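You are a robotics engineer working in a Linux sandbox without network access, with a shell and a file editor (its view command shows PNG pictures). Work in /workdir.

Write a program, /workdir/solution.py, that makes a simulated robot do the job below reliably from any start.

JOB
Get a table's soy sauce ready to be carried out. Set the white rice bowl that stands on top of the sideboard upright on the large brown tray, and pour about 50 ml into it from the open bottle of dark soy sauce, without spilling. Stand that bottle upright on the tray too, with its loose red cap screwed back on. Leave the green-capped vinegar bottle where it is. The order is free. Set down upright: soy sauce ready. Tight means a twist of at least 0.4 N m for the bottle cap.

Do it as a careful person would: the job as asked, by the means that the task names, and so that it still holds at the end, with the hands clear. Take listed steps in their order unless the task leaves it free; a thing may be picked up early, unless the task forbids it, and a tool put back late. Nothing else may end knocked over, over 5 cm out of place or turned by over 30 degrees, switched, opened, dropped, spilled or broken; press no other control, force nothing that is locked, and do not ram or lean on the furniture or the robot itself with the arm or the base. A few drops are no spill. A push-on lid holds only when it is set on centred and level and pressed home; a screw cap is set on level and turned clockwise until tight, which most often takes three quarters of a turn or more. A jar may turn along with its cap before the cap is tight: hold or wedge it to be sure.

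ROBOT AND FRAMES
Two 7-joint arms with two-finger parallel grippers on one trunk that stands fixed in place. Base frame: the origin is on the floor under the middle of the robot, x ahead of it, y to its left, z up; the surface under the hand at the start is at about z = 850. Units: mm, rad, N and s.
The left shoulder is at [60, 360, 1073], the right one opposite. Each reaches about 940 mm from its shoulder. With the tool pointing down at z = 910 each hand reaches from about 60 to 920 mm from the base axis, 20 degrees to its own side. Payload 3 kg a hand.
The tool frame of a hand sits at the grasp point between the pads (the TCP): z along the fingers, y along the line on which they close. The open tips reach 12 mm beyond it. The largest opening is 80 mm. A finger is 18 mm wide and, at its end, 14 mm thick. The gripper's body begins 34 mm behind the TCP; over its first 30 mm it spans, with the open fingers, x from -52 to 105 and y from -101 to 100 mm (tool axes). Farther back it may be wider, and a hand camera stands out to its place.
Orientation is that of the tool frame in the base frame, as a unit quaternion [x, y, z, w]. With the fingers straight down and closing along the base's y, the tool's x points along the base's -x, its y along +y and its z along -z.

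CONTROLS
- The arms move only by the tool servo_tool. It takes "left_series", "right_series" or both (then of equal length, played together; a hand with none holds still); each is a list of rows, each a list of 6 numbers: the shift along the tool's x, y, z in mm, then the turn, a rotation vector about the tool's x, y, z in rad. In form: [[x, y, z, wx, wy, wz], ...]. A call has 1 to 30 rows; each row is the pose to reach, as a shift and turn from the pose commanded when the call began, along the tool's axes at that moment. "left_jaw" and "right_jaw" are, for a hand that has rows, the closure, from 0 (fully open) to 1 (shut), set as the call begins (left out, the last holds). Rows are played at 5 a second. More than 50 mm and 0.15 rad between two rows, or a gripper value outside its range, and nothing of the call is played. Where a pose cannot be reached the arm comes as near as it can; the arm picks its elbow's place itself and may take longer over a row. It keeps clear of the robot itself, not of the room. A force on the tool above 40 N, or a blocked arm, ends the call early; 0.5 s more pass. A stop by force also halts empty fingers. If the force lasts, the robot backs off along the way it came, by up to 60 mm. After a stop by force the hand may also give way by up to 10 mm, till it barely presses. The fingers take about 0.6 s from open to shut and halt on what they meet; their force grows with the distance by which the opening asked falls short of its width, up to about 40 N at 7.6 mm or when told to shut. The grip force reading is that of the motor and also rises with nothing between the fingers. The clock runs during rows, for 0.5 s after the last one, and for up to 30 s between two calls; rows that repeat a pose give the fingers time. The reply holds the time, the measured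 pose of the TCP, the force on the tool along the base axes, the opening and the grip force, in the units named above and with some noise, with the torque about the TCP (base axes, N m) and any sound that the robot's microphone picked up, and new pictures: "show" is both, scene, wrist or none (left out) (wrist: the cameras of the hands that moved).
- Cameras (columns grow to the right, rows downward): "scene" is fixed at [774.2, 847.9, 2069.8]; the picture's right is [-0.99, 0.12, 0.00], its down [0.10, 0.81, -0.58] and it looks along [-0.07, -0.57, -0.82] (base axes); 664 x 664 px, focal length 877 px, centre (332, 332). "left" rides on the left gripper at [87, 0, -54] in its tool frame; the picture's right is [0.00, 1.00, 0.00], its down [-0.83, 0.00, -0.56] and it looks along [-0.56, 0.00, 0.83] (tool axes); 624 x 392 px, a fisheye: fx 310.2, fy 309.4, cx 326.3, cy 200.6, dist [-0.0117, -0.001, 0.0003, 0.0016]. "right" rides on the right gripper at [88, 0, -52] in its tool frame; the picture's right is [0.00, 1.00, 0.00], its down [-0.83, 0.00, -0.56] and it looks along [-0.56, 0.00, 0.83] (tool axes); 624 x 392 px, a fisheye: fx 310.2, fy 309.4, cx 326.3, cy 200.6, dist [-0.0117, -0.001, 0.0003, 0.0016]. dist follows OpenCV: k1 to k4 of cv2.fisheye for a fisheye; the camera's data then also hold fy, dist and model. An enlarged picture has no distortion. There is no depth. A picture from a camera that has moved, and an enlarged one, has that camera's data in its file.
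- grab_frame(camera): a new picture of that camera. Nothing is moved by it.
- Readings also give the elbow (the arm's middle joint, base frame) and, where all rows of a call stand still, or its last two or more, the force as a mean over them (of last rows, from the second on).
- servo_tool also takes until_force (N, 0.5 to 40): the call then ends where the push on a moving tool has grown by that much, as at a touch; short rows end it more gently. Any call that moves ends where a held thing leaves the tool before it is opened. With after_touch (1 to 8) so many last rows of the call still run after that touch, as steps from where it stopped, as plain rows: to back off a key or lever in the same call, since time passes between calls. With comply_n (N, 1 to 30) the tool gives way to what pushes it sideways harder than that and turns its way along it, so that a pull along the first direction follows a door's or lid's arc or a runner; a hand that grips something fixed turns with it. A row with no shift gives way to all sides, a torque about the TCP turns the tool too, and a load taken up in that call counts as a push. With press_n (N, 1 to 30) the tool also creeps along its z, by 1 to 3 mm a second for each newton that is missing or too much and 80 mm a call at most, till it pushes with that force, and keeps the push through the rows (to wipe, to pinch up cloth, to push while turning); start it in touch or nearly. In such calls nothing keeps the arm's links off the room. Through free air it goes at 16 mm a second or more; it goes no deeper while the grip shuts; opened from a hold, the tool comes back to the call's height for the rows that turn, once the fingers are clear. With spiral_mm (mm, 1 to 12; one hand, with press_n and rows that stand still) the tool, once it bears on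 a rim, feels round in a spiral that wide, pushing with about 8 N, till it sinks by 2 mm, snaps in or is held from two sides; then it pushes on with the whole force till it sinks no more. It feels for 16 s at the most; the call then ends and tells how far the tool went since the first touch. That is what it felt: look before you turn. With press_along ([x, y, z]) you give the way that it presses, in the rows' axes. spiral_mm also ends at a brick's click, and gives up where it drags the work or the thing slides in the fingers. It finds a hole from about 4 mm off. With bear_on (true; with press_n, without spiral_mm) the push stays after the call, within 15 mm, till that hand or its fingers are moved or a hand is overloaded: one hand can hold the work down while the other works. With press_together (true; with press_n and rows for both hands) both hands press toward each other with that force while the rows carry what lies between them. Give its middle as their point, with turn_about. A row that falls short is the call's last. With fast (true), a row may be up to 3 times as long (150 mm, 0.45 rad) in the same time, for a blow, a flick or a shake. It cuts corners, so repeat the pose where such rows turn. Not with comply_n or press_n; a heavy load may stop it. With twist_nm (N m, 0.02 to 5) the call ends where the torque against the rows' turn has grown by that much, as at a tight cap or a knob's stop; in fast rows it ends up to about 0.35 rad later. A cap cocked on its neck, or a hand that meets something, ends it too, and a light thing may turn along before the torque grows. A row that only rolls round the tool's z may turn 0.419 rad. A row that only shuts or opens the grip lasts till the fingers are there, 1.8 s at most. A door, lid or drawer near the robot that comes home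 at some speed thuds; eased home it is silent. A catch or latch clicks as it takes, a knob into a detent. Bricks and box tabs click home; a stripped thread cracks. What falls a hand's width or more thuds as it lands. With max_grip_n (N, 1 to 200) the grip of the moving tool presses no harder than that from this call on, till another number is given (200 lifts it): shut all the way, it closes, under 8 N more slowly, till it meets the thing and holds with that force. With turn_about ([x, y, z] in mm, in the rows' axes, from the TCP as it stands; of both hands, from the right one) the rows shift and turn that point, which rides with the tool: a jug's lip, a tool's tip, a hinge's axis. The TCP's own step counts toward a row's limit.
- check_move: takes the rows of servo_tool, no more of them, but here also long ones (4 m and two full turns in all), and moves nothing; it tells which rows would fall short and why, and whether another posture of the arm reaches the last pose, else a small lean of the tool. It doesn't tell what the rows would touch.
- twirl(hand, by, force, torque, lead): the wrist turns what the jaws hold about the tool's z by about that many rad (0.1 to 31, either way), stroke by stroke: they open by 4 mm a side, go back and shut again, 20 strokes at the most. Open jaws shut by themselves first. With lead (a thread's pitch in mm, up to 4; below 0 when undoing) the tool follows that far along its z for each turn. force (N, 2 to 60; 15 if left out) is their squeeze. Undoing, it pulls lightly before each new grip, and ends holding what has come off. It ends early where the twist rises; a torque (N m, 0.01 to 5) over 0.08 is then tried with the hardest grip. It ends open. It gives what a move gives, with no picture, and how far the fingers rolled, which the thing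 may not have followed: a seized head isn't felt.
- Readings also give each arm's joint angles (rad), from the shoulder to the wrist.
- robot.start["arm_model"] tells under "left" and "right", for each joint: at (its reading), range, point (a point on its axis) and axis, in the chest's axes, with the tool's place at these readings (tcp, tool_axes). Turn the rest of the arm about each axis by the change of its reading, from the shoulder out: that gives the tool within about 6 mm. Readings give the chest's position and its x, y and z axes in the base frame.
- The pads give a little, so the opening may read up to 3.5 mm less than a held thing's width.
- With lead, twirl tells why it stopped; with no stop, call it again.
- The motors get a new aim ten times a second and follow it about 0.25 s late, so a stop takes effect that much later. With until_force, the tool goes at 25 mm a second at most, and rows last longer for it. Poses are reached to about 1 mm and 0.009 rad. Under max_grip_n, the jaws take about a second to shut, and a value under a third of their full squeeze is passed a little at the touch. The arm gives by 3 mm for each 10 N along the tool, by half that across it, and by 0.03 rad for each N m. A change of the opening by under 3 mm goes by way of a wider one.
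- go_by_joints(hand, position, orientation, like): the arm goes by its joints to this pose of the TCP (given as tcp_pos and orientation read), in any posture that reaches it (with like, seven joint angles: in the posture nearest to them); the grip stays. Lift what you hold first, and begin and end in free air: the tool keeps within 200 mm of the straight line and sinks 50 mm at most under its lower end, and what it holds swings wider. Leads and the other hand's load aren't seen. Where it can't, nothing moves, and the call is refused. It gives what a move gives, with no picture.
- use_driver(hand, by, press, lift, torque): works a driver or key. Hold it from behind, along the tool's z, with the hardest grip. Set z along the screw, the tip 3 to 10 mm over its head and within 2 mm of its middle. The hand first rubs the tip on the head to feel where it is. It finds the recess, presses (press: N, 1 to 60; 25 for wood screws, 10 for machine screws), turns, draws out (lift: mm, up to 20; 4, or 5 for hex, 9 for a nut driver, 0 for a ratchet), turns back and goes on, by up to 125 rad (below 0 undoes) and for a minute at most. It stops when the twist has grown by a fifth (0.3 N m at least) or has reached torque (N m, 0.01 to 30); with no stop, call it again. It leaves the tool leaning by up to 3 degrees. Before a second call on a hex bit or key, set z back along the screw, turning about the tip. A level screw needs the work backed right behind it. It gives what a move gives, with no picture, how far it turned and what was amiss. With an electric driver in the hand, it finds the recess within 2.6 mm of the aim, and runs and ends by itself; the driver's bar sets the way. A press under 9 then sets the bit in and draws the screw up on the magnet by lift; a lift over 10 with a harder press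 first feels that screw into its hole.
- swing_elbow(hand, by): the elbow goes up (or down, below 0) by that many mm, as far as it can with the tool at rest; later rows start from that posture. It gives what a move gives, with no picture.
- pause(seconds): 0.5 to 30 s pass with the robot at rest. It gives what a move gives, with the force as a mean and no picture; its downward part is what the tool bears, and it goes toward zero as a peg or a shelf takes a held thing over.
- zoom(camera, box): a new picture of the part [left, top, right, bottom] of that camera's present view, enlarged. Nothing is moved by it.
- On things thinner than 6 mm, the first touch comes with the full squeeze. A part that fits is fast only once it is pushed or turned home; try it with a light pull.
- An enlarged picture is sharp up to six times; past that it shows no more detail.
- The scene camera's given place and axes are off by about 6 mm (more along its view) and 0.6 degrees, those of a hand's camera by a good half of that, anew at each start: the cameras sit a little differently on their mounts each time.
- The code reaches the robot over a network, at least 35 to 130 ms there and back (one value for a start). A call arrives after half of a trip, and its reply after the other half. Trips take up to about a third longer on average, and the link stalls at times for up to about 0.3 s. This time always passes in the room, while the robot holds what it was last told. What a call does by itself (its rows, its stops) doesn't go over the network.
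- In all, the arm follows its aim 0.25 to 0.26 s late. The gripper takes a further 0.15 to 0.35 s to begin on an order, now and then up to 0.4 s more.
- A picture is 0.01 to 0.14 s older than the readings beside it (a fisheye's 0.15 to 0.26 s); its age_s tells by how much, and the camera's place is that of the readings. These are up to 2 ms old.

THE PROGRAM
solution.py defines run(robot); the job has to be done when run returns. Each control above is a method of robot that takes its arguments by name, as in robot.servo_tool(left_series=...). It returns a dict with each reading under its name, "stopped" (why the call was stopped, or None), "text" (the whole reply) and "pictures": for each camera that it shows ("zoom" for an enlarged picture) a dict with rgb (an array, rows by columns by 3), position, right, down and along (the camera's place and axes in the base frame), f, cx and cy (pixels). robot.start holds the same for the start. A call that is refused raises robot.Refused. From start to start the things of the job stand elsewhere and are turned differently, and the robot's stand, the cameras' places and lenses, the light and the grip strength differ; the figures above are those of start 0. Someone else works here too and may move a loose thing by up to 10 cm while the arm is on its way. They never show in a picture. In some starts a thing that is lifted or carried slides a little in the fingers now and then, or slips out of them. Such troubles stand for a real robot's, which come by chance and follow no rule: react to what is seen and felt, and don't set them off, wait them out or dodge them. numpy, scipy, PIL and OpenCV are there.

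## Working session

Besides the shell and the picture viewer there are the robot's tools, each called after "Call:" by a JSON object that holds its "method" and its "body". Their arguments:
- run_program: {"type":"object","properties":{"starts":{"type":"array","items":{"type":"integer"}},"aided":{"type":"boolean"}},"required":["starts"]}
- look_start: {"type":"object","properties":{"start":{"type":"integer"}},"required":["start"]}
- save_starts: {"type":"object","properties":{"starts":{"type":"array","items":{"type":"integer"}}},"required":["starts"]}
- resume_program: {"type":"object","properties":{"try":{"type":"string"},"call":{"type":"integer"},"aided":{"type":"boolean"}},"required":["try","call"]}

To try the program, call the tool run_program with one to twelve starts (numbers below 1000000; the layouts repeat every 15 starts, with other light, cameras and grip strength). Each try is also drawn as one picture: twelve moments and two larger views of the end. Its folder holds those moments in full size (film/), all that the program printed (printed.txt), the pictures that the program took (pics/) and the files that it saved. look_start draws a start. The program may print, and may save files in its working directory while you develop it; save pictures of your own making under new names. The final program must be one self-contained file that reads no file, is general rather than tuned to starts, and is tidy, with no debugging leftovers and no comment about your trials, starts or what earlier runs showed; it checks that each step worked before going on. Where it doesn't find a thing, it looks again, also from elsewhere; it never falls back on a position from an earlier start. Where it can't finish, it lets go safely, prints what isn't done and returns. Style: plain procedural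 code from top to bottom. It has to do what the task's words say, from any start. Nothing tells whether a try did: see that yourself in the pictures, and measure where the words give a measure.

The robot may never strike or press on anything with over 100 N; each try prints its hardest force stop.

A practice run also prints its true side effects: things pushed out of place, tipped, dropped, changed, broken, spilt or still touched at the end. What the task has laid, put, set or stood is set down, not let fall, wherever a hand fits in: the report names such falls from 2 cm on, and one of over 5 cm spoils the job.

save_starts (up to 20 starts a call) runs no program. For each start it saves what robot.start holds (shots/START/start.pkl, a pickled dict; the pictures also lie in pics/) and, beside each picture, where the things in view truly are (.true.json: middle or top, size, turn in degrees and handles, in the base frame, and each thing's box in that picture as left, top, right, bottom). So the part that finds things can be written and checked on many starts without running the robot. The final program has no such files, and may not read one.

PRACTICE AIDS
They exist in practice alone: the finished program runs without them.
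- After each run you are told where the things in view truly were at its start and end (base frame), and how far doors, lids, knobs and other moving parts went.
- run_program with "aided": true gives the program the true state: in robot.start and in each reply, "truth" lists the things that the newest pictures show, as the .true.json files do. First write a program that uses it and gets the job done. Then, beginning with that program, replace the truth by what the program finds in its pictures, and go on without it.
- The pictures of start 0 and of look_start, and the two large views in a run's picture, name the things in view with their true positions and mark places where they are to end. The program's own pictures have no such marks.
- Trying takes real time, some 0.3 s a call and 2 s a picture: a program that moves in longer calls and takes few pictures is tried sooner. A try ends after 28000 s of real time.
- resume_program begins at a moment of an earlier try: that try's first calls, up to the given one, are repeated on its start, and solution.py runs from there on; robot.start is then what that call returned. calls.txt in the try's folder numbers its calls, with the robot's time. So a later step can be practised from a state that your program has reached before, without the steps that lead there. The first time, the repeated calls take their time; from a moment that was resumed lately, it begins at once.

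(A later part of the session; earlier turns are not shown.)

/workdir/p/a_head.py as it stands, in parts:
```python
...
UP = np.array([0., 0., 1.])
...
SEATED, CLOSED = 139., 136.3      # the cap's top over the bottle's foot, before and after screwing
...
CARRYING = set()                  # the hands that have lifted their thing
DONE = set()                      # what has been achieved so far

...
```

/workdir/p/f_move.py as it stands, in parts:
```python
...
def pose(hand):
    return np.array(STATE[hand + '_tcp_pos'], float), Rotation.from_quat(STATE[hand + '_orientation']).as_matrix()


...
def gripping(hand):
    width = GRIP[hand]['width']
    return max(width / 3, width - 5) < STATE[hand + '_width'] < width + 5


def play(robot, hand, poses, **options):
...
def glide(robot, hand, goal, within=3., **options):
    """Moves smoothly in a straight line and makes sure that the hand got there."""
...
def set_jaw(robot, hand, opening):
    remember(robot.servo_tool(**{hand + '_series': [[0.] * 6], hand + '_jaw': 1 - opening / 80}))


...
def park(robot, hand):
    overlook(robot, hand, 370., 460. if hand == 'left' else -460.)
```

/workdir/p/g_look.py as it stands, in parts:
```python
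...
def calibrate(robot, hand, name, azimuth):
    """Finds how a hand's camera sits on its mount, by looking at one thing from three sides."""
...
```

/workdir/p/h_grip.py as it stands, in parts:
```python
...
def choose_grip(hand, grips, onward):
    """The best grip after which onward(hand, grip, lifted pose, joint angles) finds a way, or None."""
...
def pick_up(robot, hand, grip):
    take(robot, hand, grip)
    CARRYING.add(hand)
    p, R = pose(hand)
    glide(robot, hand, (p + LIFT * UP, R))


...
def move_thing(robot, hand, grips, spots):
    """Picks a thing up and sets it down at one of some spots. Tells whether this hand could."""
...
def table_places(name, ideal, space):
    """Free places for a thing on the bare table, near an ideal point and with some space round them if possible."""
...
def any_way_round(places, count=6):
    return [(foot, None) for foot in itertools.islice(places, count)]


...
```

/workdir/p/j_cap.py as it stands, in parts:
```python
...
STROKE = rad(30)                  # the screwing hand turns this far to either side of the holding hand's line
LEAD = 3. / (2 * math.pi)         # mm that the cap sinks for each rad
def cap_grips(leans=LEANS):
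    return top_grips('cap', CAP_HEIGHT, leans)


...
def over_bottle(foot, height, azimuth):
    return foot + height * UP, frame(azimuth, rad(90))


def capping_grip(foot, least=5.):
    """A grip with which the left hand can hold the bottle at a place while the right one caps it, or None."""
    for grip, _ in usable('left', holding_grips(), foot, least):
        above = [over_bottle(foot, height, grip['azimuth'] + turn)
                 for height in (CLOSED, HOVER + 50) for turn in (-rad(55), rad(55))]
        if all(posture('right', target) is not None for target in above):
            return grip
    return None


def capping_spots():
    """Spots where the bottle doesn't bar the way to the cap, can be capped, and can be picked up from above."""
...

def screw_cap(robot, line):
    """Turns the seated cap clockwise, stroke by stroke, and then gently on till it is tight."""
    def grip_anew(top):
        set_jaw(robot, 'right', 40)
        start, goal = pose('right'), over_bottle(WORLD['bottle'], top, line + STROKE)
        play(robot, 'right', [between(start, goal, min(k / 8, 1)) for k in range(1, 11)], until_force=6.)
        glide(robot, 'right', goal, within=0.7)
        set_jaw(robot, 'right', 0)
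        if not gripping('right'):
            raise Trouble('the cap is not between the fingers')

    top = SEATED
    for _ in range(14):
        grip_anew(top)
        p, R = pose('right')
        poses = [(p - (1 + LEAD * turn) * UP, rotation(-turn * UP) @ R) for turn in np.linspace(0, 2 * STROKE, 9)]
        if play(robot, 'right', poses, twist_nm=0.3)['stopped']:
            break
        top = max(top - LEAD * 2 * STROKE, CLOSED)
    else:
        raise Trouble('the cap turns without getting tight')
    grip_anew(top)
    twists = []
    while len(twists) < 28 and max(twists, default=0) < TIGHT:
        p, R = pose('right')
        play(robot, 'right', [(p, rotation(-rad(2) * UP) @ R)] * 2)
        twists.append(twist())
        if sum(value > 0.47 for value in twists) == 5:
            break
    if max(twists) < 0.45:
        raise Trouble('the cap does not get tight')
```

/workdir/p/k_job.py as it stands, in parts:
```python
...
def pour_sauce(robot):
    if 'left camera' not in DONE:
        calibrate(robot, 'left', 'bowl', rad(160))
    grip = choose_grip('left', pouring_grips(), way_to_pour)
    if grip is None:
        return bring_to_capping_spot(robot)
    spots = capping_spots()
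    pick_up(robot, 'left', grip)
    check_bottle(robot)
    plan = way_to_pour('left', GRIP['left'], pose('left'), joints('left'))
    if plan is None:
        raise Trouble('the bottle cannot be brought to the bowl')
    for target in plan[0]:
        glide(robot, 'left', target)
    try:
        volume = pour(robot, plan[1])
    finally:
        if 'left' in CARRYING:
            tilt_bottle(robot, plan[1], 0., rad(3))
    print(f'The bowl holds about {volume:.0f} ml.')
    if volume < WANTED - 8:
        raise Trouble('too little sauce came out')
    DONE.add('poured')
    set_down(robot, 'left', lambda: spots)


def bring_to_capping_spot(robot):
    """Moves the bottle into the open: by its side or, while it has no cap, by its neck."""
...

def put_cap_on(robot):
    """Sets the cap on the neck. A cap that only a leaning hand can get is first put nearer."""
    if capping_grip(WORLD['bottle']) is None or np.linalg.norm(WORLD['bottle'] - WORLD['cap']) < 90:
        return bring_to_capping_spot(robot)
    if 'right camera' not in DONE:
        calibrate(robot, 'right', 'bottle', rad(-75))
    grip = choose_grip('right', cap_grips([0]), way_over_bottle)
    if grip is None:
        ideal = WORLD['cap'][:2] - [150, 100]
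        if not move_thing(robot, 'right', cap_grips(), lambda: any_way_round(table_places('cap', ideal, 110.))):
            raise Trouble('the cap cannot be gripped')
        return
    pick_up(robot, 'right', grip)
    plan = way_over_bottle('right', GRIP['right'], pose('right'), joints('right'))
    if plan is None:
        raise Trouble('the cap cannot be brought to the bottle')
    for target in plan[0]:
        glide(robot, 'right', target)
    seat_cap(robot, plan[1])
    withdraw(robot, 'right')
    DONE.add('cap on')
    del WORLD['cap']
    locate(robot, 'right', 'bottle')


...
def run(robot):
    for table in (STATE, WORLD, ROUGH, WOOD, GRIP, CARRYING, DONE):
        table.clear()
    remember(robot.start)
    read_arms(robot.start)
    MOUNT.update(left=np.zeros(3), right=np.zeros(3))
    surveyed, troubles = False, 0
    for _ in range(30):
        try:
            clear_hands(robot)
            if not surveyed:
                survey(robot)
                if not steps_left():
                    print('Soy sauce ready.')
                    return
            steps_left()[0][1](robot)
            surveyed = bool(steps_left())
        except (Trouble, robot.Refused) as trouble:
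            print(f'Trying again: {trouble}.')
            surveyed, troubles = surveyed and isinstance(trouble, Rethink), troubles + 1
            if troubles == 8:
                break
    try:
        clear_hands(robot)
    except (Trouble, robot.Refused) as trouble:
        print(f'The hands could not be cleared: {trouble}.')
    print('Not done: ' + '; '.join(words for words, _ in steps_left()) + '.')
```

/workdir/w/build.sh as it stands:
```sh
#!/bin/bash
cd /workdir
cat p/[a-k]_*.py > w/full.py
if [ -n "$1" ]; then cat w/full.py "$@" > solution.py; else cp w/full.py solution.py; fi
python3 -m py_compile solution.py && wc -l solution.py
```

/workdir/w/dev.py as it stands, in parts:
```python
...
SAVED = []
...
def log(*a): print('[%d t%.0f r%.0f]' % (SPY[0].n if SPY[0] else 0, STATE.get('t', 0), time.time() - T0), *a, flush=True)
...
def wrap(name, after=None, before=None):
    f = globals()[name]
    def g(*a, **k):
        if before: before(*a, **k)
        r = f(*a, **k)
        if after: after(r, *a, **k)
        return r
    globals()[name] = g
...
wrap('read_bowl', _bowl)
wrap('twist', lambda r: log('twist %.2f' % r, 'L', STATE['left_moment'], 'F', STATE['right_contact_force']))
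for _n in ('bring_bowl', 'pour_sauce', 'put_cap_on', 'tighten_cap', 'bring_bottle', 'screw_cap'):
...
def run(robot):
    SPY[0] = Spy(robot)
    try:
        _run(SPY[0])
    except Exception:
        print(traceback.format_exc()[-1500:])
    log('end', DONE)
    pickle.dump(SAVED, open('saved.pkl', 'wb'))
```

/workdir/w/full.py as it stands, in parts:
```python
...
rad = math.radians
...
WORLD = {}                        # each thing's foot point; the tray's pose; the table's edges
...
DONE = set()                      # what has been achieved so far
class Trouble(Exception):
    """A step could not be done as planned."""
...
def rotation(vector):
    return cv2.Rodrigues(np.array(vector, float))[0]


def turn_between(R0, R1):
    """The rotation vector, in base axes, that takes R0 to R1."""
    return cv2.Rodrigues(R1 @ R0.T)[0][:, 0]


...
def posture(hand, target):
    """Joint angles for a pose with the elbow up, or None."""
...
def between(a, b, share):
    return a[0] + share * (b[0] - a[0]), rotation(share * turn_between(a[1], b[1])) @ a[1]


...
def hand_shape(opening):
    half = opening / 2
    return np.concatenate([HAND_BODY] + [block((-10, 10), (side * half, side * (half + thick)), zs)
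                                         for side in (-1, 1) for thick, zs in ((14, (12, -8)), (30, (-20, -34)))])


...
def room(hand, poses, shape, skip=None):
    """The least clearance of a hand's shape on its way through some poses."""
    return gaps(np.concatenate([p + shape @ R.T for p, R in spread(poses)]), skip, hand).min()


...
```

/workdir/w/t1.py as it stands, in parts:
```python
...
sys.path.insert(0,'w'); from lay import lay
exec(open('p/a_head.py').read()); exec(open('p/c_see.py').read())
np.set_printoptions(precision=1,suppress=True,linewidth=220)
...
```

```bash
cd /workdir && cat > /tmp/ed4.py <<'E'
import sys; sys.path.insert(0,'w'); from ed import *
sub('p/j_cap.py',"""        if all(posture('right', target) is not None for target in above):
            return grip
""","""        if room(None, above[:2], hand_shape(80), 'bottle') > 20 and all(posture('right', at) is not None for at in above):
            return grip
""")
cut('p/k_job.py','def put_cap_on(',"    pick_up(robot, 'right', grip)",'''def bring_cap_nearer(robot):
    ideal = WORLD['cap'][:2] - [150, 100]
    if not move_thing(robot, 'right', cap_grips(), lambda: any_way_round(table_places('cap', ideal, 110.))):
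        raise Trouble('the cap cannot be gripped')


def put_cap_on(robot):
    """Sets the cap on the neck. A cap that is in the way, or that only a leaning hand can get, is first put nearer."""
    if capping_grip(WORLD['bottle']) is None or np.linalg.norm(WORLD['bottle'] - WORLD['cap']) < 90:
        return bring_to_capping_spot(robot) if capping_spots() else bring_cap_nearer(robot)
    if 'right camera' not in DONE:
        calibrate(robot, 'right', 'bottle', rad(-75))
    grip = choose_grip('right', cap_grips([0]), way_over_bottle)
    if grip is None:
        return bring_cap_nearer(robot)
''')
sub('p/k_job.py',"""    spots = capping_spots()
""","""    spots = capping_spots() + [(WORLD['bottle'], grip['azimuth'])]
""")
E
python3 /tmp/ed4.py && w/build.sh && (OMP_NUM_THREADS=1 python3 w/mock.py 46 $(seq 0 2 14) $(seq 105 2 150) > /tmp/a.txt & OMP_NUM_THREADS=1 python3 w/mock.py $(seq 1 2 14) $(seq 106 2 150) > /tmp/b.txt; wait; cat /tmp/a.txt /tmp/b.txt | sort -n | awk '$1<15 || $2=="BAD" || $1==46' | cut -c1-380; cat /tmp/a.txt /tmp/b.txt | wc -l)
```

```text
1325 solution.py
0 ok  L bowl@599,-185 az180 p90 r110 | L bottle@774,-15 az-102 p12 r20 | R cap@835,-110 az205 p114 r20 | R cap@669,-250 az265 p90 r29 | L bottle@609,-119 az-57 p8 r36 | L bottle@609,-119 az220 p90 r153 | end [700. 300.] [690. 190.] t349 calls 178 cpu13 qm0.22 []
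1 ok  R bowl@579,-394 az180 p90 r30 | L bowl@589,-80 az180 p90 r43 | L bottle@734,-139 az-65 p12 r31 | R cap@656,-160 az265 p90 r48 | L bottle@559,-279 az-80 p8 r37 | L bottle@559,-279 az175 p102 r96 | end [670. 330.] [650. 120.] t349 calls 178 cpu19 qm0.18 []
2 ok  L bowl@545,-153 az180 p90 r81 | L bottle@552,20 az-80 p12 r32 | R cap@778,-110 az190 p114 r27 | R cap@629,-220 az205 p90 r30 | L bottle@559,-79 az-72 p8 r34 | L bottle@559,-79 az220 p90 r187 | end [680. 400.] [660. 270.] t355 calls 179 cpu9 qm0.50 []
3 ok  L bowl@673,-221 az195 p90 r35 | L bottle@646,10 az-57 p12 r5 | R cap@813,-110 az190 p102 r27 | R cap@749,-199 az130 p90 r44 | L bottle@609,-159 az-80 p8 r21 | L bottle@609,-159 az220 p90 r122 | end [680. 260.] [760. 170.] t352 calls 177 cpu18 qm0.36 []
4 ok  L bowl@627,-227 az180 p90 r88 | L bottle@820,-19 az-72 p12 r32 | R cap@733,-110 az115 p90 r39 | L bottle@609,-19 az-50 p8 r28 | L bottle@609,-19 az220 p90 r165 | end [680. 370.] [680. 250.] t326 calls 163 cpu7 qm0.20 []
5 BAD L bowl@526,-68 az180 p90 r82 | L bottle@751,147 az-35 p19 r24 | R cap@670,-23 az160 p90 r33 | L bottle@539,-99 az-80 p8 r38 | L bottle@539,-99 az220 p90 r109 | end [660. 400.] [610. 300.] t387 calls 194 cpu13 qm0.33 ['Not done: .', 'Trying again: no way was found for the right arm.']
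6 BAD L bowl@519,-293 az180 p90 r50 | L bottle@601,-60 az-80 p12 r37 | R cap@638,-160 az265 p90 r34 | L bottle@529,-49 az-65 p8 r37 | L bottle@529,-49 az220 p90 r173 | end [670. 400.] [680. 220.] t388 calls 195 cpu11 qm0.39 ['Not done: .', 'Trying again: no way was found for the right arm.']
7 BAD L bowl@546,-191 az180 p90 r91 | L bottle@702,-36 az-102 p12 r31 | R cap@670,-129 az175 p90 r26 | L bottle@529,-69 az-72 p8 r39 | L bottle@529,-69 az220 p90 r158 | end [660. 400.] [680. 230.] t387 calls 194 cpu10 qm0.56 ['Not done: .', 'Trying again: no way was found for the right arm.']
8 ok  L bowl@743,-74 az180 p90 r56 | L bottle@593,-117 az-80 p12 r59 | R cap@770,-160 az160 p90 r35 | L bottle@609,-79 az-57 p8 r26 | L bottle@609,-79 az220 p90 r186 | end [720. 400.] [690. 240.] t324 calls 162 cpu8 qm0.28 []
9 ok  R bowl@776,-176 az105 p90 r26 | L bowl@590,-130 az165 p90 r66 | L bottle@689,-31 az-57 p19 r29 | R cap@794,-60 az205 p114 r12 | R cap@709,-110 az220 p90 r41 | L bottle@559,-139 az-80 p8 r20 | L bottle@559,-139 az220 p90 r99 | end [670. 270.] [640. 160.] t378 calls 192 cpu20 qm0.24 []
10 BAD L bowl@507,-152 az180 p90 r72 | L bottle@490,28 az-80 p12 r42 | R cap@670,-81 az145 p90 r38 | L bottle@519,-79 az-80 p8 r34 | L bottle@519,-79 az220 p90 r137 | end [670. 400.] [680. 260.] t391 calls 194 cpu9 qm0.45 ['Not done: .', 'Trying again: no way was found for the right arm.']
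11 ok  L bowl@546,-241 az180 p90 r121 | L bottle@545,120 az-72 p12 r34 | R cap@796,-110 az205 p114 r11 | R cap@649,-210 az205 p90 r30 | L bottle@559,-79 az-80 p8 r33 | L bottle@559,-79 az220 p90 r187 | end [780. 370.] [750. 220.] t353 calls 179 cpu9 qm0.48 []
12 ok  L bowl@666,-242 az225 p90 r33 | L bottle@645,-85 az-80 p12 r42 | R cap@720,-112 az160 p90 r32 | L bottle@559,-79 az-80 p8 r21 | L bottle@559,-79 az220 p90 r159 | end [680. 370.] [570. 250.] t326 calls 162 cpu7 qm0.51 []
13 ok  L bowl@546,-256 az180 p90 r111 | L bottle@767,-88 az-50 p12 r12 | R cap@685,-110 az115 p90 r37 | L bottle@559,-29 az-65 p8 r33 | L bottle@559,-29 az220 p90 r161 | end [680. 390.] [740. 240.] t329 calls 164 cpu10 qm0.37 []
14 ok  L bowl@682,-231 az195 p90 r61 | L bottle@532,126 az-57 p12 r29 | R cap@749,-110 az175 p90 r26 | L bottle@559,-79 az-57 p8 r19 | L bottle@559,-79 az220 p90 r155 | end [720. 350.] [700. 140.] t322 calls 162 cpu7 qm0.20 []
46 ok  L bowl@561,-305 az180 p90 r54 | L bottle@784,-136 az-27 p19 r16 | R cap@639,-226 az190 p90 r21 | L bottle@719,-129 az-87 p8 r13 | L bottle@719,-129 az190 p102 r36 | end [670. 330.] [680. 120.] t324 calls 162 cpu19 qm0.08 []
110 BAD L bowl@545,-135 az180 p90 r135 | L bottle@823,185 az-42 p12 r5 | R cap@721,19 az160 p90 r13 | L bottle@559,-79 az-80 p8 r30 | L bottle@559,-79 az220 p90 r89 | end [660. 400.] [610. 300.] t387 calls 194 cpu8 qm0.61 ['Not done: .', 'Trying again: no way was found for the right arm.']
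111 BAD L bowl@542,-248 az225 p90 r37 | L bottle@527,-90 az-80 p12 r45 | R cap@666,-196 az115 p90 r20 | L bottle@559,-79 az-57 p8 r46 | L bottle@559,-79 az220 p90 r131 | end [670. 400.] [680. 220.] t395 calls 196 cpu10 qm0.20 ['Not done: .', 'Trying again: no way was found for the right arm.']
112 BAD L bowl@577,-217 az180 p90 r103 | L bottle@761,0 az-102 p12 r26 | R cap@719,-155 az160 p102 r18 | R cap@569,-260 az220 p90 r45 | end [660. 400.] [560. -80.] t277 calls 127 cpu7 qm0.41 ['Not done: the cap is not on the bottle; the cap is not screwed tight; the bottle is not on the tray.', 'Trying again: no way was found for the right arm.']
115 BAD L bowl@522,-226 az180 p90 r59 | L bottle@537,28 az-65 p12 r32 | R cap@648,-142 az175 p90 r38 | L bottle@529,-49 az-72 p8 r36 | L bottle@529,-49 az220 p90 r142 | end [670. 400.] [680. 260.] t389 calls 194 cpu8 qm0.47 ['Not done: .', 'Trying again: no way was found for the right arm.']
123 BAD R bowl@675,-264 az180 p90 r52 | L bowl@639,-110 az150 p90 r76 | L bottle@701,20 az-80 p19 r11 | end [680. 260.] [ 610. -160.] t339 calls 147 cpu36 qm0.27 ['Not done: the cap is not on the bottle; the cap is not screwed tight; the bottle is not on the tray.', 'Trying again: the cap cannot be gripped.']
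125 BAD L bowl@592,-89 az180 p90 r87 | L bottle@704,167 az-35 p12 r5 | R cap@736,33 az175 p90 r7 | L bottle@559,-79 az-80 p8 r30 | L bottle@559,-79 az220 p90 r89 | end [660. 400.] [610. 300.] t388 calls 194 cpu9 qm0.25 ['Not done: .', 'Trying again: no way was found for the right arm.']
126 BAD L bowl@615,-288 az195 p90 r44 | L bottle@689,-15 az-50 p12 r25 | R cap@668,-124 az205 p90 r34 | L bottle@529,-59 az-65 p8 r41 | L bottle@529,-59 az220 p90 r165 | end [670. 400.] [680. 220.] t390 calls 195 cpu13 qm0.32 ['Not done: .', 'Trying again: no way was found for the right arm.']
127 BAD L bowl@593,-168 az195 p90 r34 | L bottle@654,45 az-42 p19 r23 | R cap@624,-68 az190 p90 r45 | L bottle@509,-169 az-80 p8 r81 | L bottle@509,-169 az220 p90 r137 | end [660. 400.] [680. 230.] t390 calls 194 cpu11 qm0.20 ['Not done: .', 'Trying again: no way was found for the right arm.']
130 BAD L bowl@542,-209 az180 p90 r46 | L bottle@560,32 az-80 p12 r27 | R cap@681,-119 az160 p90 r19 | L bottle@539,-69 az-72 p8 r35 | L bottle@539,-69 az220 p90 r123 | end [670. 400.] [680. 260.] t390 calls 194 cpu6 qm0.57 ['Not done: .', 'Trying again: no way was found for the right arm.']
137 BAD L bowl@599,-168 az150 p90 r38 | L bottle@613,51 az-50 p12 r25 | end [680. 400.] [560. -80.] t317 calls 134 cpu14 qm0.32 ['Not done: the cap is not on the bottle; the cap is not screwed tight; the bottle is not on the tray.', 'Trying again: the cap cannot be gripped.']
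140 BAD L bowl@522,-145 az180 p90 r34 | L bottle@763,95 az-42 p12 r26 | R cap@636,-88 az190 p90 r37 | L bottle@509,-9 az-65 p8 r33 | L bottle@509,-9 az220 p90 r151 | end [660. 400.] [610. 300.] t385 calls 194 cpu8 qm0.40 ['Not done: .', 'Trying again: no way was found for the right arm.']
141 BAD L bowl@569,-292 az225 p90 r46 | L bottle@539,-105 az-80 p12 r46 | R cap@665,-218 az160 p90 r5 | L bottle@559,-79 az-57 p8 r46 | L bottle@559,-79 az220 p90 r131 | end [670. 400.] [680. 220.] t393 calls 195 cpu7 qm0.20 ['Not done: .', 'Trying again: no way was found for the right arm.']
142 BAD L bowl@591,-183 az195 p90 r30 | L bottle@700,19 az-117 p12 r19 | R cap@618,-85 az175 p90 r52 | L bottle@509,20 az-65 p8 r39 | L bottle@509,20 az220 p90 r169 | end [660. 400.] [680. 230.] t388 calls 194 cpu7 qm0.38 ['Not done: .', 'Trying again: no way was found for the right arm.']
145 BAD L bowl@558,-161 az165 p90 r60 | L bottle@570,18 az-87 p12 r30 | R cap@642,0 az190 p90 r44 | L bottle@529,-99 az-80 p8 r40 | L bottle@529,-99 az220 p90 r122 | end [670. 400.] [680. 260.] t389 calls 194 cpu7 qm0.32 ['Not done: .', 'Trying again: no way was found for the right arm.']
62
```

```bash
cd /workdir && sed -i "s/overlook(robot, hand, 370., 460. if hand == 'left' else -460.)/overlook(robot, hand, 350., 430. if hand == 'left' else -430.)/" p/f_move.py && w/build.sh && (OMP_NUM_THREADS=1 python3 w/mock.py 61 76 91 $(seq 0 2 14) $(seq 105 2 150) > /tmp/a.txt & OMP_NUM_THREADS=1 python3 w/mock.py $(seq 1 2 14) $(seq 106 2 150) > /tmp/b.txt; wait; cat /tmp/a.txt /tmp/b.txt | sort -n | awk '$2=="BAD" || /Trying/' | cut -c1-380; cat /tmp/a.txt /tmp/b.txt | wc -l)
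```

```text
1325 solution.py
123 BAD R bowl@675,-264 az180 p90 r52 | L bowl@639,-110 az150 p90 r76 | L bottle@701,20 az-80 p19 r11 | end [680. 260.] [ 610. -160.] t339 calls 147 cpu33 qm0.27 ['Not done: the cap is not on the bottle; the cap is not screwed tight; the bottle is not on the tray.', 'Trying again: the cap cannot be gripped.']
137 BAD L bowl@599,-168 az150 p90 r38 | L bottle@613,51 az-50 p12 r25 | end [680. 400.] [560. -80.] t317 calls 134 cpu15 qm0.32 ['Not done: the cap is not on the bottle; the cap is not screwed tight; the bottle is not on the tray.', 'Trying again: the cap cannot be gripped.']
64
```

```bash
cd /workdir && cat > /tmp/ed5.py <<'E'
import sys; sys.path.insert(0,'w'); from ed import *
sub('p/a_head.py',"DONE = set()  ","TURNS = []                        # how far each stroke has turned the cap\nDONE = set()  ")
sub('p/k_job.py',"GRIP, CARRYING, DONE):","GRIP, CARRYING, TURNS, DONE):")
cut('p/j_cap.py','def screw_cap(',"    twists = []",'''def screw_cap(robot, line):
    """Turns the seated cap clockwise, stroke by stroke, and then gently on till it is tight.
    A cap that jams at the very beginning sits askew, and is turned back first."""
    def grip_anew():
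        set_jaw(robot, 'right', 40)
        top = max(SEATED - LEAD * sum(TURNS), CLOSED)
        start, goal = pose('right'), over_bottle(WORLD['bottle'], top, line + STROKE)
        play(robot, 'right', [between(start, goal, min(k / 8, 1)) for k in range(1, 11)], until_force=6.)
        glide(robot, 'right', goal, within=1.)
        set_jaw(robot, 'right', 0)
        if not gripping('right'):
            raise Trouble('the cap is not between the fingers')

    def jams(by):
        p, R = pose('right')
        poses = [(p - (np.sign(by) + LEAD * turn) * UP, rotation(-turn * UP) @ R) for turn in np.linspace(0, by, 9)]
        stopped = play(robot, 'right', poses, twist_nm=0.3 if by > 0 else 1.)['stopped']
        TURNS.append(-turn_between(R, pose('right')[1])[2])
        return stopped

    for _ in range(14):
        grip_anew()
        if jams(2 * STROKE):
            if sum(TURNS) > 2:
                break
            jams(-TURNS[-1] - STROKE)
    else:
        raise Trouble('the cap does not screw down')
    grip_anew()
''')
sub('p/k_job.py',"    DONE.add('cap on')\n    del","    DONE.add('cap on')\n    TURNS.clear()\n    del")
sub('w/dev.py',"wrap('twist', lambda r: log('twist %.2f' % r,","wrap('twist', lambda r: log('turned %d twist %.2f' % (math.degrees(sum(TURNS)), r),")
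sub('w/dev.py',"    pickle.dump(SAVED","    pickle.dump(SAVED")
E
python3 /tmp/ed5.py && w/build.sh && OMP_NUM_THREADS=1 python3 w/mock.py 4 | cut -c1-380 && w/build.sh w/dev.py
```

```text
1334 solution.py
4 ok  L bowl@627,-227 az180 p90 r88 | L bottle@820,-19 az-72 p12 r32 | R cap@733,-110 az115 p90 r39 | L bottle@609,-19 az-50 p8 r28 | L bottle@609,-19 az220 p90 r165 | end [680. 370.] [680. 250.] t326 calls 163 cpu5 qm0.20 []
1421 solution.py
```

Call:
{"method": "run_program", "body": {"starts": [33,30,32,34,36,37,42,43,44,40,41,39], "aided": true}}

```text
start 33: the program ran to its end; ended at 469 s after 285 calls; force stops 0; side effects: none; picture: runs/019_start33/film.png
truly, at the start (base frame, mm): rice bowl middle [673.0, -221.0, 879.0], turned 154.0 degrees; tray top [766.0, 232.0, 854.0], turned 1.0 degrees; soy sauce bottle middle [646.0, 10.0, 916.0], turned 46.0 degrees; cooking pot lid middle [821.0, -470.0, 1065.0], turned -90.0 degrees; bottle cap middle [893.0, -230.0, 978.0], turned 90.0 degrees; electric cooking pot heat dial middle [691.0, -470.0, 902.0], turned to 210.0 degrees (shut 210.0, open 0.0); vinegar bottle middle [893.0, -230.0, 916.0], turned 90.0 degrees; bottle cap middle [813.0, -110.0, 858.0], turned 90.0 degrees; electric cooking pot middle [821.0, -470.0, 945.0], turned -90.0 degrees; lid middle [928.0, -80.0, 957.0], turned -95.0 degrees; canteen tray middle [766.0, 232.0, 861.0], turned 1.0 degrees
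truly, at the end (base frame, mm): rice bowl middle [674.0, 261.0, 883.0], turned -163.0 degrees; tray top [766.0, 232.0, 854.0], turned 1.0 degrees; soy sauce bottle middle [633.0, 160.0, 920.0], turned 22.0 degrees
truly, parts that move: electric cooking pot heat dial turns from 210 (shut) to 0 (open) degrees: 210 at the start, 210 to 210 on the way, 210 at the end; top left sideboard drawer slides from 0 (shut) to 388 (open) mm: 0 at the start, 0 to 0 on the way, 0 at the end; top right sideboard drawer slides from 0 (shut) to 388 (open) mm: 0 at the start, 0 to 0 on the way, 0 at the end
11.   850.2] share 0.98 err [ 0.4 -1. ] tilt 0
[179 t312 r1196] took right cap w 28.4 F [0.5, 0.8, 0.1]
[185 t324 r1231] locate right bottle [ 606.5 -157.7  849.6] share 1.00 err [ 0.5 -0.7] tilt 0
[187 t324 r1236] seat right cap share 0.82 shift [ 0.  -0.   1.1] foot [ 605.3 -157.5 1011.1] est tilt 0.2 err [0.3 0.5] tilt 0 w 28.4
[191 t328 r1256]   stopped: stopped in row 27 (right hand): the force on the tool changed by as much as was asked; the commanded pose now 
[191 t334 r1256] felt True foot [ 606.4 -157.2  972.6] F [-0.3, 0.4, 0.5]
[195 t337 r1267] locate right bottle [ 607.8 -157.4  850.6] share 0.98 err [ 0.8 -0.4] tilt 0
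[197 t341 r1272] == tighten_cap
[197 t341 r1273] take left bottle az -80
[202 t346 r1286] locate left bottle [ 608.4 -157.1  847.8] share 1.00 err [ 1.4 -0.1] tilt 0
[205 t348 r1294] locate left bottle [ 608.3 -157.3  849.9] share 0.91 err [ 1.3 -0.3] tilt 0
[209 t356 r1306] took left bottle w 48.6 F [-0.4, -0.7, 0.6]
[213 t360 r1322] locate right bottle [ 608.6 -156.9  850.4] share 0.92 err [ 0.6 -0.9] tilt 0
[214 t361 r1325] == screw_cap
[236 t398 r1421]   stopped: stopped in row 5 (right hand): the torque grew by the amount asked; the commanded pose is now the measured one
[240 t405 r1434] turned 254 twist 0.36 L [-0.05, 0.03, -0.35] F [-0.5, -1.0, 0.7]
[241 t406 r1436] turned 254 twist 0.55 L [-0.05, 0.01, -0.56] F [-0.6, -0.2, -0.4]
[242 t407 r1438] turned 254 twist 0.60 L [-0.05, 0.05, -0.6] F [-0.1, -0.4, 0.2]
[251 t424 r1467] == bring_bottle
[251 t424 r1467] take left bottle az 220
[256 t430 r1479] locate left bottle [ 610.  -153.   848.5] share 0.90 err [2. 2.] tilt 0
[259 t431 r1485] locate left bottle [ 609.9 -153.4  848.9] share 0.96 err [1.9 1.6] tilt 0
[261 t435 r1489] took left bottle w 28.9 F [-0.4, 0.7, 0.2]
[265 t441 r1506] tray_moved False
[267 t442 r1519]   stopped: stopped in row 23 (left hand): the force on the tool changed by as much as was asked; the commanded pose now l
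[267 t448 r1519] felt True foot [635.2 161.  854.2] F [-0.7, 0.0, -2.2]
[271 t450 r1526] locate left bottle [634.7 161.3 852.9] share 0.93 err [1.7 1.3] tilt 0
[285 t469 r1560] table [] edges (np.float64(546.0), np.float64(1046.0)) tray [768. 232.] 1 err [2. 0.] tilt 0 | bowl [671. 262.] err [-3.  1.] tilt; bottle [634. 159.] err [ 1. -1.] tilt; vinegar [ 891. -232.] err [-2. -2.] tilt; tin [925. -81.] err [-3. -1.] tilt; pot [ 815. -464.] 
Soy sauce ready.
[285 t469 r1560] end {'left camera', 'cap on', 'right camera', 'tight', 'poured'}

start 30: the program ran to its end; ended at 396 s after 251 calls; force stops 0; side effects: none; picture: runs/019_start30/film.png
truly, at the start (base frame, mm): rice bowl middle [599.0, -185.0, 879.0], turned 113.0 degrees; tray top [793.0, 290.0, 854.0], turned 15.0 degrees; soy sauce bottle middle [774.0, -15.0, 916.0], turned 146.0 degrees; cooking pot lid middle [821.0, -470.0, 1065.0], turned -90.0 degrees; bottle cap middle [915.0, -230.0, 978.0], turned 90.0 degrees; electric cooking pot heat dial middle [691.0, -470.0, 902.0], turned to 210.0 degrees (shut 210.0, open 0.0); bottle cap middle [835.0, -110.0, 858.0], turned 90.0 degrees; lid middle [928.0, -80.0, 957.0], turned -95.0 degrees; vinegar bottle middle [915.0, -230.0, 916.0], turned 90.0 degrees; electric cooking pot middle [821.0, -470.0, 945.0], turned -90.0 degrees
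truly, at the end (base frame, mm): rice bowl middle [693.0, 303.0, 883.0], turned 112.0 degrees; tray top [793.0, 290.0, 854.0], turned 15.0 degrees; soy sauce bottle middle [692.0, 187.0, 920.0], turned 168.0 degrees
truly, parts that move: electric cooking pot heat dial turns from 210 (shut) to 0 (open) degrees: 210 at the start, 210 to 210 on the way, 210 at the end; top left sideboard drawer slides from 0 (shut) to 388 (open) mm: 0 at the start, 0 to 0 on the way, 0 at the end; top right sideboard drawer slides from 0 (shut) to 388 (open) mm: 0 at the start, 0 to 0 on the way, 0 at the end
ift [0.  0.  0.1] foot [ 603.9 -119.8 1011.9] est tilt 0.4 err [-0.1  0.2] tilt 1 w 28.5
[155 t253 r1103]   stopped: stopped in row 24 (right hand): the force on the tool changed by as much as was asked; the commanded pose now 
[155 t258 r1103] felt True foot [ 601.9 -121.7  973.6] F [-0.2, 0.0, 0.7]
[159 t261 r1111] locate right bottle [ 601.7 -121.4  850.1] share 0.97 err [-0.3 -0.4] tilt 0
[161 t265 r1116] == tighten_cap
[161 t265 r1116] take left bottle az -57
[166 t271 r1130] locate left bottle [ 603.7 -121.3  847.6] share 0.99 err [ 1.7 -0.3] tilt 0
[169 t274 r1141] locate left bottle [ 602.9 -121.2  849.9] share 0.89 err [ 0.9 -0.2] tilt 0
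[171 t278 r1150] took left bottle w 48.0 F [0.5, -0.1, 0.6]
[175 t283 r1167] locate right bottle [ 602.4 -121.2  850.2] share 0.93 err [ 0.4 -0.2] tilt 0
[176 t284 r1169] == screw_cap
[198 t321 r1267]   stopped: stopped in row 5 (right hand): the torque grew by the amount asked; the commanded pose is now the measured one
[202 t328 r1281] turned 254 twist 0.47 L [0.0, -0.05, -0.47] F [0.1, 0.7, 0.6]
[203 t329 r1284] turned 254 twist 0.45 L [-0.04, -0.06, -0.43] F [0.1, 0.0, 0.9]
[204 t330 r1286] turned 254 twist 0.47 L [-0.07, -0.1, -0.46] F [1.6, 0.0, 0.7]
[205 t331 r1289] turned 254 twist 0.54 L [-0.03, -0.1, -0.54] F [0.2, 0.4, -0.3]
[206 t332 r1292] turned 254 twist 0.58 L [-0.05, -0.09, -0.6] F [-0.7, 0.0, -0.5]
[207 t333 r1295] turned 254 twist 0.62 L [-0.05, -0.01, -0.65] F [0.7, -0.4, -0.6]
[216 t350 r1324] == bring_bottle
[216 t350 r1324] take left bottle az 220
[221 t356 r1338] locate left bottle [ 604.7 -118.8  848.5] share 0.91 err [2.7 1.2] tilt 0
[224 t357 r1346] locate left bottle [ 604.7 -118.6  848.7] share 0.94 err [2.7 1.4] tilt 0
[227 t362 r1353] took left bottle w 28.6 F [-0.3, 1.3, -0.2]
[231 t368 r1370] tray_moved False
[233 t370 r1386]   stopped: stopped in row 24 (left hand): the force on the tool changed by as much as was asked; the commanded pose now l
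[233 t375 r1386] felt True foot [694.9 188.9 854.1] F [-0.5, -0.1, -1.5]
[237 t378 r1394] locate left bottle [695.  188.  852.9] share 0.97 err [3. 1.] tilt 0
[251 t396 r1426] table [] edges (np.float64(546.0), np.float64(1044.0)) tray [792. 288.] 15 err [-1. -2.] tilt 0 | bowl [689. 304.] err [-4.  1.] tilt; bottle [694. 186.] err [ 2. -1.] tilt; vinegar [ 909. -232.] err [-6. -2.] tilt; tin [922. -81.] err [-6. -1.] tilt; pot [ 815. -467.] 
Soy sauce ready.
[251 t396 r1426] end {'poured', 'cap on', 'right camera', 'left camera', 'tight'}

start 32: the program ran to its end; ended at 361 s after 216 calls; force stops 0; side effects: none; picture: runs/019_start32/film.png
truly, at the start (base frame, mm): rice bowl middle [545.0, -153.0, 879.0], turned -96.0 degrees; tray top [712.0, 381.0, 854.0], turned 78.0 degrees; soy sauce bottle middle [552.0, 20.0, 916.0], turned -44.0 degrees; bottle cap middle [858.0, -230.0, 978.0], turned 90.0 degrees; canteen tray middle [712.0, 381.0, 861.0], turned 78.0 degrees; cooking pot lid middle [771.0, -470.0, 1065.0], turned -90.0 degrees; lid middle [878.0, -80.0, 957.0], turned -95.0 degrees; vinegar bottle middle [858.0, -230.0, 916.0], turned 90.0 degrees; bottle cap middle [778.0, -110.0, 858.0], turned 90.0 degrees; electric cooking pot plug middle [988.0, -310.0, 1020.0], turned -90.0 degrees; tea tin middle [878.0, -80.0, 906.0], turned -95.0 degrees; electric cooking pot heat dial middle [641.0, -470.0, 902.0], turned to 210.0 degrees (shut 210.0, open 0.0); electric cooking pot middle [771.0, -470.0, 945.0], turned -90.0 degrees
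truly, at the end (base frame, mm): rice bowl middle [689.0, 396.0, 883.0], turned -98.0 degrees; tray top [712.0, 381.0, 854.0], turned 79.0 degrees; soy sauce bottle middle [560.0, -79.0, 916.0], turned -43.0 degrees; canteen tray middle [712.0, 381.0, 861.0], turned 79.0 degrees
truly, parts that move: electric cooking pot heat dial turns from 210 (shut) to 0 (open) degrees: 210 at the start, 210 to 210 on the way, 210 at the end; top left sideboard drawer slides from 0 (shut) to 388 (open) mm: 0 at the start, 0 to 0 on the way, 0 at the end; top right sideboard drawer slides from 0 (shut) to 388 (open) mm: 0 at the start, 0 to 0 on the way, 0 at the end
. -81.] err [ 0. -1.] tilt; pot [ 762. -470.] 
[186 t313 r1214] == put_cap_on
[186 t313 r1214] take right cap az 190
[191 t323 r1235] locate right cap [ 778.5 -109.9  847.8] share 0.94 err [0.5 0.1] tilt 0
[194 t326 r1244] locate right cap [ 777.7 -109.5  849.7] share 0.99 err [-0.3  0.5] tilt 0
[195 t326 r1246]   stopped: stopped in row 3 (right hand): the arm was blocked (forearm on something outside); the commanded pose is now t
Trying again: the right hand was stopped: stopped in row 3 (right hand): the arm was blocked (forearm on something outside); the commanded pose is now the measured one.
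[213 t354 r1295] table ['tray'] edges (np.float64(496.0), np.float64(994.0)) tray [718. 380.] 79 err [ 6. -1.] tilt 0 | bowl [687. 397.] err [-2.  1.] tilt; bottle [557. -78.] err [-3.  1.] tilt; cap [ 776. -111.] err [-2. -1.] tilt; vinegar [ 856. -232.] err [-2. -2.] tilt; tin [878. -81.] err [ 0. -1.] tilt; pot [ 762. -467.] 
, hand, *place)
    ~~~~~~~~^^^^^^^^^^^^^^^^^^^^^
  File "solution.py", line 571, in overlook
    fly(robot, hand, target, posture(hand, target))
    ~~~^^^^^^^^^^^^^^^^^^^^^^^^^^^^^^^^^^^^^^^^^^^^
  File "solution.py", line 552, in fly
    q0, q1 = follow(hand, [start, up], joints(hand)), follow(hand, [goal, over], q)
                                                      ~~~~~~^^^^^^^^^^^^^^^^^^^^^^^
  File "solution.py", line 450, in follow
    q = inverse(hand, target, q, 0.08)
  File "solution.py", line 97, in inverse
    q = np.clip(q, low, high)
    return _wrapfunc(a, 'clip', a_min, a_max, out=out, **kwargs)
    return _wrapit(obj, method, *args, **kwds)
    result = getattr(arr, method)(*args, **kwds)
    return um.clip(a, min, max, out=out, **kwargs)
           ~~~~~~~^^^^^^^^^^^^^^^^^^^^^^^^^^^^^^^^
TypeError: '>=' not supported between instances of 'NoneType' and 'float'

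[216 t361 r1306] end {'right camera', 'left camera', 'poured'}

start 34: the program ran to its end; ended at 563 s after 369 calls; force stops 0; side effects: none; picture: runs/019_start34/film.png
truly, at the start (base frame, mm): rice bowl middle [627.0, -227.0, 879.0], turned -151.0 degrees; tray top [745.0, 370.0, 854.0], turned -146.0 degrees; soy sauce bottle middle [820.0, -19.0, 916.0], turned 163.0 degrees; canteen tray middle [745.0, 370.0, 861.0], turned -146.0 degrees; bottle cap middle [813.0, -230.0, 978.0], turned 90.0 degrees; electric cooking pot heat dial middle [691.0, -470.0, 902.0], turned to 210.0 degrees (shut 210.0, open 0.0); bottle cap middle [733.0, -110.0, 858.0], turned 90.0 degrees; vinegar bottle middle [813.0, -230.0, 916.0], turned 90.0 degrees; cooking pot lid middle [821.0, -470.0, 1065.0], turned -90.0 degrees
truly, at the end (base frame, mm): rice bowl middle [680.0, 362.0, 883.0], turned -148.0 degrees; tray top [745.0, 370.0, 854.0], turned -146.0 degrees; soy sauce bottle middle [680.0, 238.0, 920.0], turned 176.0 degrees
truly, parts that move: electric cooking pot heat dial turns from 210 (shut) to 0 (open) degrees: 210 at the start, 210 to 210 on the way, 210 at the end; top left sideboard drawer slides from 0 (shut) to 388 (open) mm: 0 at the start, 0 to 0 on the way, 0 at the end; top right sideboard drawer slides from 0 (shut) to 388 (open) mm: 0 at the start, 0 to 0 on the way, 0 at the end
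-29.7 849.9] share 1.00 err [0.5 0.3] tilt 0
[261 t408 r1500] seat right cap share 0.42 shift [ 0.   0.  -0.6] foot [ 612.8  -31.1 1013. ] est tilt 0.2 err [-0.2 -0.1] tilt 0 w 28.3
[265 t411 r1514]   stopped: stopped in row 19 (right hand): the force on the tool changed by as much as was asked; the commanded pose now 
[265 t416 r1514] felt True foot [611.  -29.5 974.4] F [-0.7, 0.0, 0.5]
[269 t418 r1522] locate right bottle [611.  -28.5 850.3] share 0.98 err [ 1.  -0.5] tilt 0
[271 t422 r1528] == tighten_cap
[271 t422 r1528] take left bottle az -50
[276 t429 r1539] locate left bottle [609.6 -28.  848.3] share 1.00 err [-0.4 -0. ] tilt 0
[279 t431 r1546] locate left bottle [610.8 -28.7 849.5] share 0.91 err [ 0.8 -0.7] tilt 0
[282 t437 r1553] took left bottle w 48.2 F [0.0, 0.4, 0.6]
[286 t442 r1569] locate right bottle [611.2 -28.4 849.9] share 1.00 err [ 1.2 -0.4] tilt 0
[287 t444 r1571] == screw_cap
[315 t487 r1681]   stopped: stopped in row 5 (right hand): the torque grew by the amount asked; the commanded pose is now the measured one
[320 t495 r1698] turned 254 twist 0.40 L [0.01, 0.08, -0.42] F [-0.5, 0.2, -0.9]
[321 t496 r1700] turned 254 twist 0.48 L [0.02, -0.01, -0.48] F [-0.8, -1.6, 0.7]
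[322 t497 r1703] turned 254 twist 0.54 L [-0.01, 0.06, -0.55] F [-1.1, -0.7, 0.6]
[323 t498 r1706] turned 254 twist 0.56 L [-0.01, 0.04, -0.56] F [0.6, -1.7, 0.2]
[324 t499 r1709] turned 254 twist 0.64 L [-0.07, 0.05, -0.62] F [-1.2, -2.1, -1.1]
[333 t516 r1740] == bring_bottle
[333 t516 r1740] take left bottle az 220
[338 t522 r1753] locate left bottle [610.6 -26.  848.6] share 0.96 err [-0.4  2. ] tilt 0
[341 t523 r1759] locate left bottle [611.  -25.9 848.9] share 0.98 err [-0.   2.1] tilt 0
[345 t530 r1767] took left bottle w 28.8 F [0.1, -0.1, 0.0]
[349 t535 r1782] tray_moved False
[351 t536 r1797]   stopped: stopped in row 23 (left hand): the force on the tool changed by as much as was asked; the commanded pose now l
[351 t542 r1797] felt True foot [679.9 240.6 854. ] F [1.1, -0.2, -1.9]
[355 t544 r1805] locate left bottle [679.9 240.8 852.6] share 0.99 err [-0.1  2.8] tilt 0
[369 t563 r1842] table [] edges (np.float64(548.0), np.float64(1048.0)) tray [746. 368.] 34 err [ 1. -2.] tilt 0 | bowl [679. 361.] err [-1. -1.] tilt; bottle [681. 237.] err [ 1. -1.] tilt; vinegar [ 812. -232.] err [-1. -2.] tilt; tin [927. -84.] err [-1. -4.] tilt; pot [ 814. -470.] 
Soy sauce ready.
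[369 t563 r1842] end {'poured', 'right camera', 'tight', 'cap on', 'left camera'}

start 36: the program ran to its end; ended at 395 s after 242 calls; force stops 0; side effects: none; picture: runs/019_start36/film.png
truly, at the start (base frame, mm): rice bowl middle [519.0, -293.0, 879.0], turned 154.0 degrees; tray top [716.0, 347.0, 854.0], turned 100.0 degrees; soy sauce bottle middle [601.0, -60.0, 916.0], turned -61.0 degrees; bottle cap middle [718.0, -280.0, 978.0], turned 90.0 degrees; canteen tray middle [716.0, 347.0, 861.0], turned 100.0 degrees; bottle cap middle [638.0, -160.0, 858.0], turned 90.0 degrees; vinegar bottle middle [718.0, -280.0, 916.0], turned 90.0 degrees; cooking pot lid middle [721.0, -520.0, 1065.0], turned -90.0 degrees; lid middle [828.0, -130.0, 957.0], turned -95.0 degrees
truly, at the end (base frame, mm): rice bowl middle [666.0, 403.0, 883.0], turned 154.0 degrees; tray top [716.0, 347.0, 854.0], turned 100.0 degrees; soy sauce bottle middle [674.0, 218.0, 920.0], turned -45.0 degrees; cooking pot lid middle [721.0, -520.0, 1065.0], turned -90.0 degrees; electric cooking pot heat dial middle [591.0, -520.0, 902.0], turned to 210.0 degrees (shut 210.0, open 0.0)
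truly, parts that move: electric cooking pot heat dial turns from 210 (shut) to 0 (open) degrees: 210 at the start, 210 to 210 on the way, 210 at the end; top left sideboard drawer slides from 0 (shut) to 388 (open) mm: 0 at the start, 0 to 0 on the way, 0 at the end; top right sideboard drawer slides from 0 (shut) to 388 (open) mm: 0 at the start, 0 to 0 on the way, 0 at the end; kettle switch turns from 0 (shut) to 14 (open) degrees: 0 at the start, 0 to 0 on the way, 0 at the end
sked; the commanded pose now 
[137 t241 r1045] felt True foot [538.1 -49.  983.5] F [0.6, 0.0, -0.1]
[141 t245 r1063]   stopped: stopped in row 24 (right hand): the force on the tool changed by as much as was asked; the commanded pose now 
[141 t250 r1063] felt True foot [539.3 -50.4 974. ] F [-0.3, -0.1, 0.6]
[145 t252 r1076] locate right bottle [540.7 -50.9 850.3] share 0.99 err [0.7 0.1] tilt 0
[147 t256 r1081] == tighten_cap
[147 t256 r1081] take left bottle az -57
[152 t263 r1096] locate left bottle [539.4 -52.  846.7] share 1.00 err [-0.6 -1. ] tilt 0
[155 t265 r1107] locate left bottle [538.6 -51.2 849.3] share 0.89 err [-1.4 -0.2] tilt 0
[159 t272 r1117] took left bottle w 48.2 F [0.0, -0.5, -0.3]
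[163 t277 r1135] locate right bottle [539.1 -51.8 850. ] share 0.97 err [0.1 0.2] tilt 0
[164 t278 r1138] == screw_cap
[189 t319 r1253]   stopped: stopped in row 5 (right hand): the torque grew by the amount asked; the commanded pose is now the measured one
[193 t326 r1267] turned 253 twist 0.44 L [-0.01, 0.01, -0.42] F [-2.3, -0.9, -0.9]
[194 t328 r1272] turned 253 twist 0.56 L [-0.06, 0.05, -0.55] F [-0.2, -1.1, -1.2]
[195 t329 r1275] turned 253 twist 0.58 L [-0.06, 0.13, -0.59] F [-1.1, -0.2, 0.6]
[196 t330 r1279] turned 253 twist 0.54 L [-0.07, 0.04, -0.57] F [-1.4, -0.5, -0.6]
[197 t331 r1281] turned 253 twist 0.54 L [0.03, -0.01, -0.57] F [0.9, 1.4, -0.1]
[198 t332 r1284] turned 253 twist 0.48 L [0.04, 0.04, -0.49] F [-0.3, 1.0, -0.7]
[207 t350 r1317] == bring_bottle
[207 t350 r1318] take left bottle az 220
[212 t355 r1332] locate left bottle [539.1 -49.1 849.3] share 0.96 err [0.1 2.9] tilt 0
[215 t357 r1338] locate left bottle [539.1 -49.1 849.1] share 0.99 err [0.1 2.9] tilt 0
[218 t362 r1345] took left bottle w 28.9 F [0.1, -0.9, -0.4]
[222 t368 r1362] tray_moved False
[224 t369 r1376]   stopped: stopped in row 26 (left hand): the force on the tool changed by as much as was asked; the commanded pose now l
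[224 t375 r1376] felt True foot [674.6 220.6 854.1] F [-0.4, -0.1, -1.2]
[228 t377 r1385] locate left bottle [674.9 220.8 853.3] share 0.99 err [0.9 2.8] tilt 0
[242 t395 r1419] table [] edges (np.float64(444.0), np.float64(940.0)) tray [714. 344.] 101 err [-2. -3.] tilt 0 | bowl [662. 403.] err [-4.  0.] tilt; bottle [673. 219.] err [-1.  1.] tilt; vinegar [ 714. -280.] err [-4.  0.] tilt; tin [ 826. -132.] err [-2. -2.] tilt; pot [ 719. -521.] 
Soy sauce ready.
[242 t395 r1419] end {'right camera', 'left camera', 'tight', 'cap on', 'poured'}

start 37: the program ran to its end; ended at 384 s after 238 calls; force stops 0; side effects: none; picture: runs/019_start37/film.png
truly, at the start (base frame, mm): rice bowl middle [546.0, -191.0, 879.0], turned 140.0 degrees; tray top [692.0, 358.0, 854.0], turned 112.0 degrees; soy sauce bottle middle [702.0, -36.0, 916.0], turned 141.0 degrees; bottle cap middle [750.0, -249.0, 978.0], turned 90.0 degrees; bottle cap middle [670.0, -129.0, 858.0], turned 90.0 degrees; vinegar bottle middle [750.0, -249.0, 916.0], turned 90.0 degrees; lid middle [828.0, -130.0, 957.0], turned -95.0 degrees; canteen tray middle [692.0, 358.0, 861.0], turned 112.0 degrees; cooking pot lid middle [721.0, -520.0, 1065.0], turned -90.0 degrees
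truly, at the end (base frame, mm): rice bowl middle [658.0, 405.0, 883.0], turned 146.0 degrees; tray top [692.0, 358.0, 854.0], turned 112.0 degrees; soy sauce bottle middle [679.0, 216.0, 920.0], turned 170.0 degrees; cooking pot lid middle [721.0, -520.0, 1065.0], turned -90.0 degrees; electric cooking pot heat dial middle [591.0, -520.0, 902.0], turned to 210.0 degrees (shut 210.0, open 0.0)
truly, parts that move: electric cooking pot heat dial turns from 210 (shut) to 0 (open) degrees: 210 at the start, 210 to 210 on the way, 210 at the end; top left sideboard drawer slides from 0 (shut) to 388 (open) mm: 0 at the start, 0 to 0 on the way, 0 at the end; kettle switch turns from 0 (shut) to 14 (open) degrees: 0 at the start, 0 to 0 on the way, 0 at the end
stopped: stopped in row 14 (right hand): the force on the tool changed by as much as was asked; the commanded pose now 
[132 t228 r1044] felt True foot [538.7 -58.7 982. ] F [0.6, -0.1, -0.4]
[136 t231 r1059]   stopped: stopped in row 26 (right hand): the force on the tool changed by as much as was asked; the commanded pose now 
[136 t237 r1059] felt True foot [537.5 -59.1 972.7] F [-0.4, 0.4, -0.1]
[140 t239 r1070] locate right bottle [538.4 -59.2 850.5] share 0.99 err [ 0.4 -1.2] tilt 0
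[142 t243 r1075] == tighten_cap
[142 t243 r1075] take left bottle az -72
[147 t249 r1086] locate left bottle [537.3 -57.5 847.6] share 1.00 err [-0.7  0.5] tilt 0
[150 t251 r1095] locate left bottle [537.4 -57.9 849.4] share 0.87 err [-0.6  0.1] tilt 0
[154 t258 r1103] took left bottle w 48.9 F [1.1, -0.1, 0.8]
[158 t263 r1117] locate right bottle [536.5 -59.6 849.2] share 0.94 err [ 0.5 -0.6] tilt 0
[159 t264 r1119] == screw_cap
[183 t305 r1224]   stopped: stopped in row 5 (right hand): the torque grew by the amount asked; the commanded pose is now the measured one
[189 t314 r1242] turned 254 twist 0.45 L [0.03, -0.07, -0.43] F [0.4, 0.4, -0.1]
[190 t315 r1244] turned 254 twist 0.50 L [0.15, -0.13, -0.53] F [1.6, 2.2, -0.5]
[191 t316 r1247] turned 254 twist 0.52 L [0.08, -0.04, -0.52] F [1.8, 0.7, 0.3]
[192 t317 r1249] turned 254 twist 0.59 L [0.01, -0.05, -0.6] F [0.9, 0.5, 0.1]
[193 t318 r1252] turned 254 twist 0.64 L [0.01, -0.01, -0.64] F [0.3, 0.1, -0.5]
[202 t334 r1279] == bring_bottle
[202 t334 r1280] take left bottle az 220
[207 t341 r1292] locate left bottle [537.6 -55.5 849.4] share 0.98 err [1.6 3.5] tilt 0
[210 t342 r1300] locate left bottle [537.6 -55.3 849.5] share 0.99 err [1.6 3.7] tilt 0
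[214 t348 r1309] took left bottle w 28.9 F [-0.2, 0.5, 0.2]
[218 t354 r1326] tray_moved False
[220 t356 r1340]   stopped: stopped in row 24 (left hand): the force on the tool changed by as much as was asked; the commanded pose now l
[220 t361 r1340] felt True foot [679.1 219.3 854.6] F [1.1, 0.4, -2.2]
[224 t363 r1348] locate left bottle [679.7 219.1 853.2] share 0.98 err [0.7 3.1] tilt 0
[238 t384 r1383] table [] edges (np.float64(448.0), np.float64(948.0)) tray [694. 352.] 112 err [ 2. -6.] tilt 0 | bowl [657. 403.] err [-1. -2.] tilt; bottle [680. 219.] err [1. 3.] tilt 0; vinegar [ 751. -250.] err [ 1. -1.] tilt; tin [ 830. -132.] err [ 2. -2.] tilt; pot [ 723. -521.] 
Soy sauce ready.
[238 t384 r1383] end {'cap on', 'right camera', 'tight', 'left camera', 'poured'}

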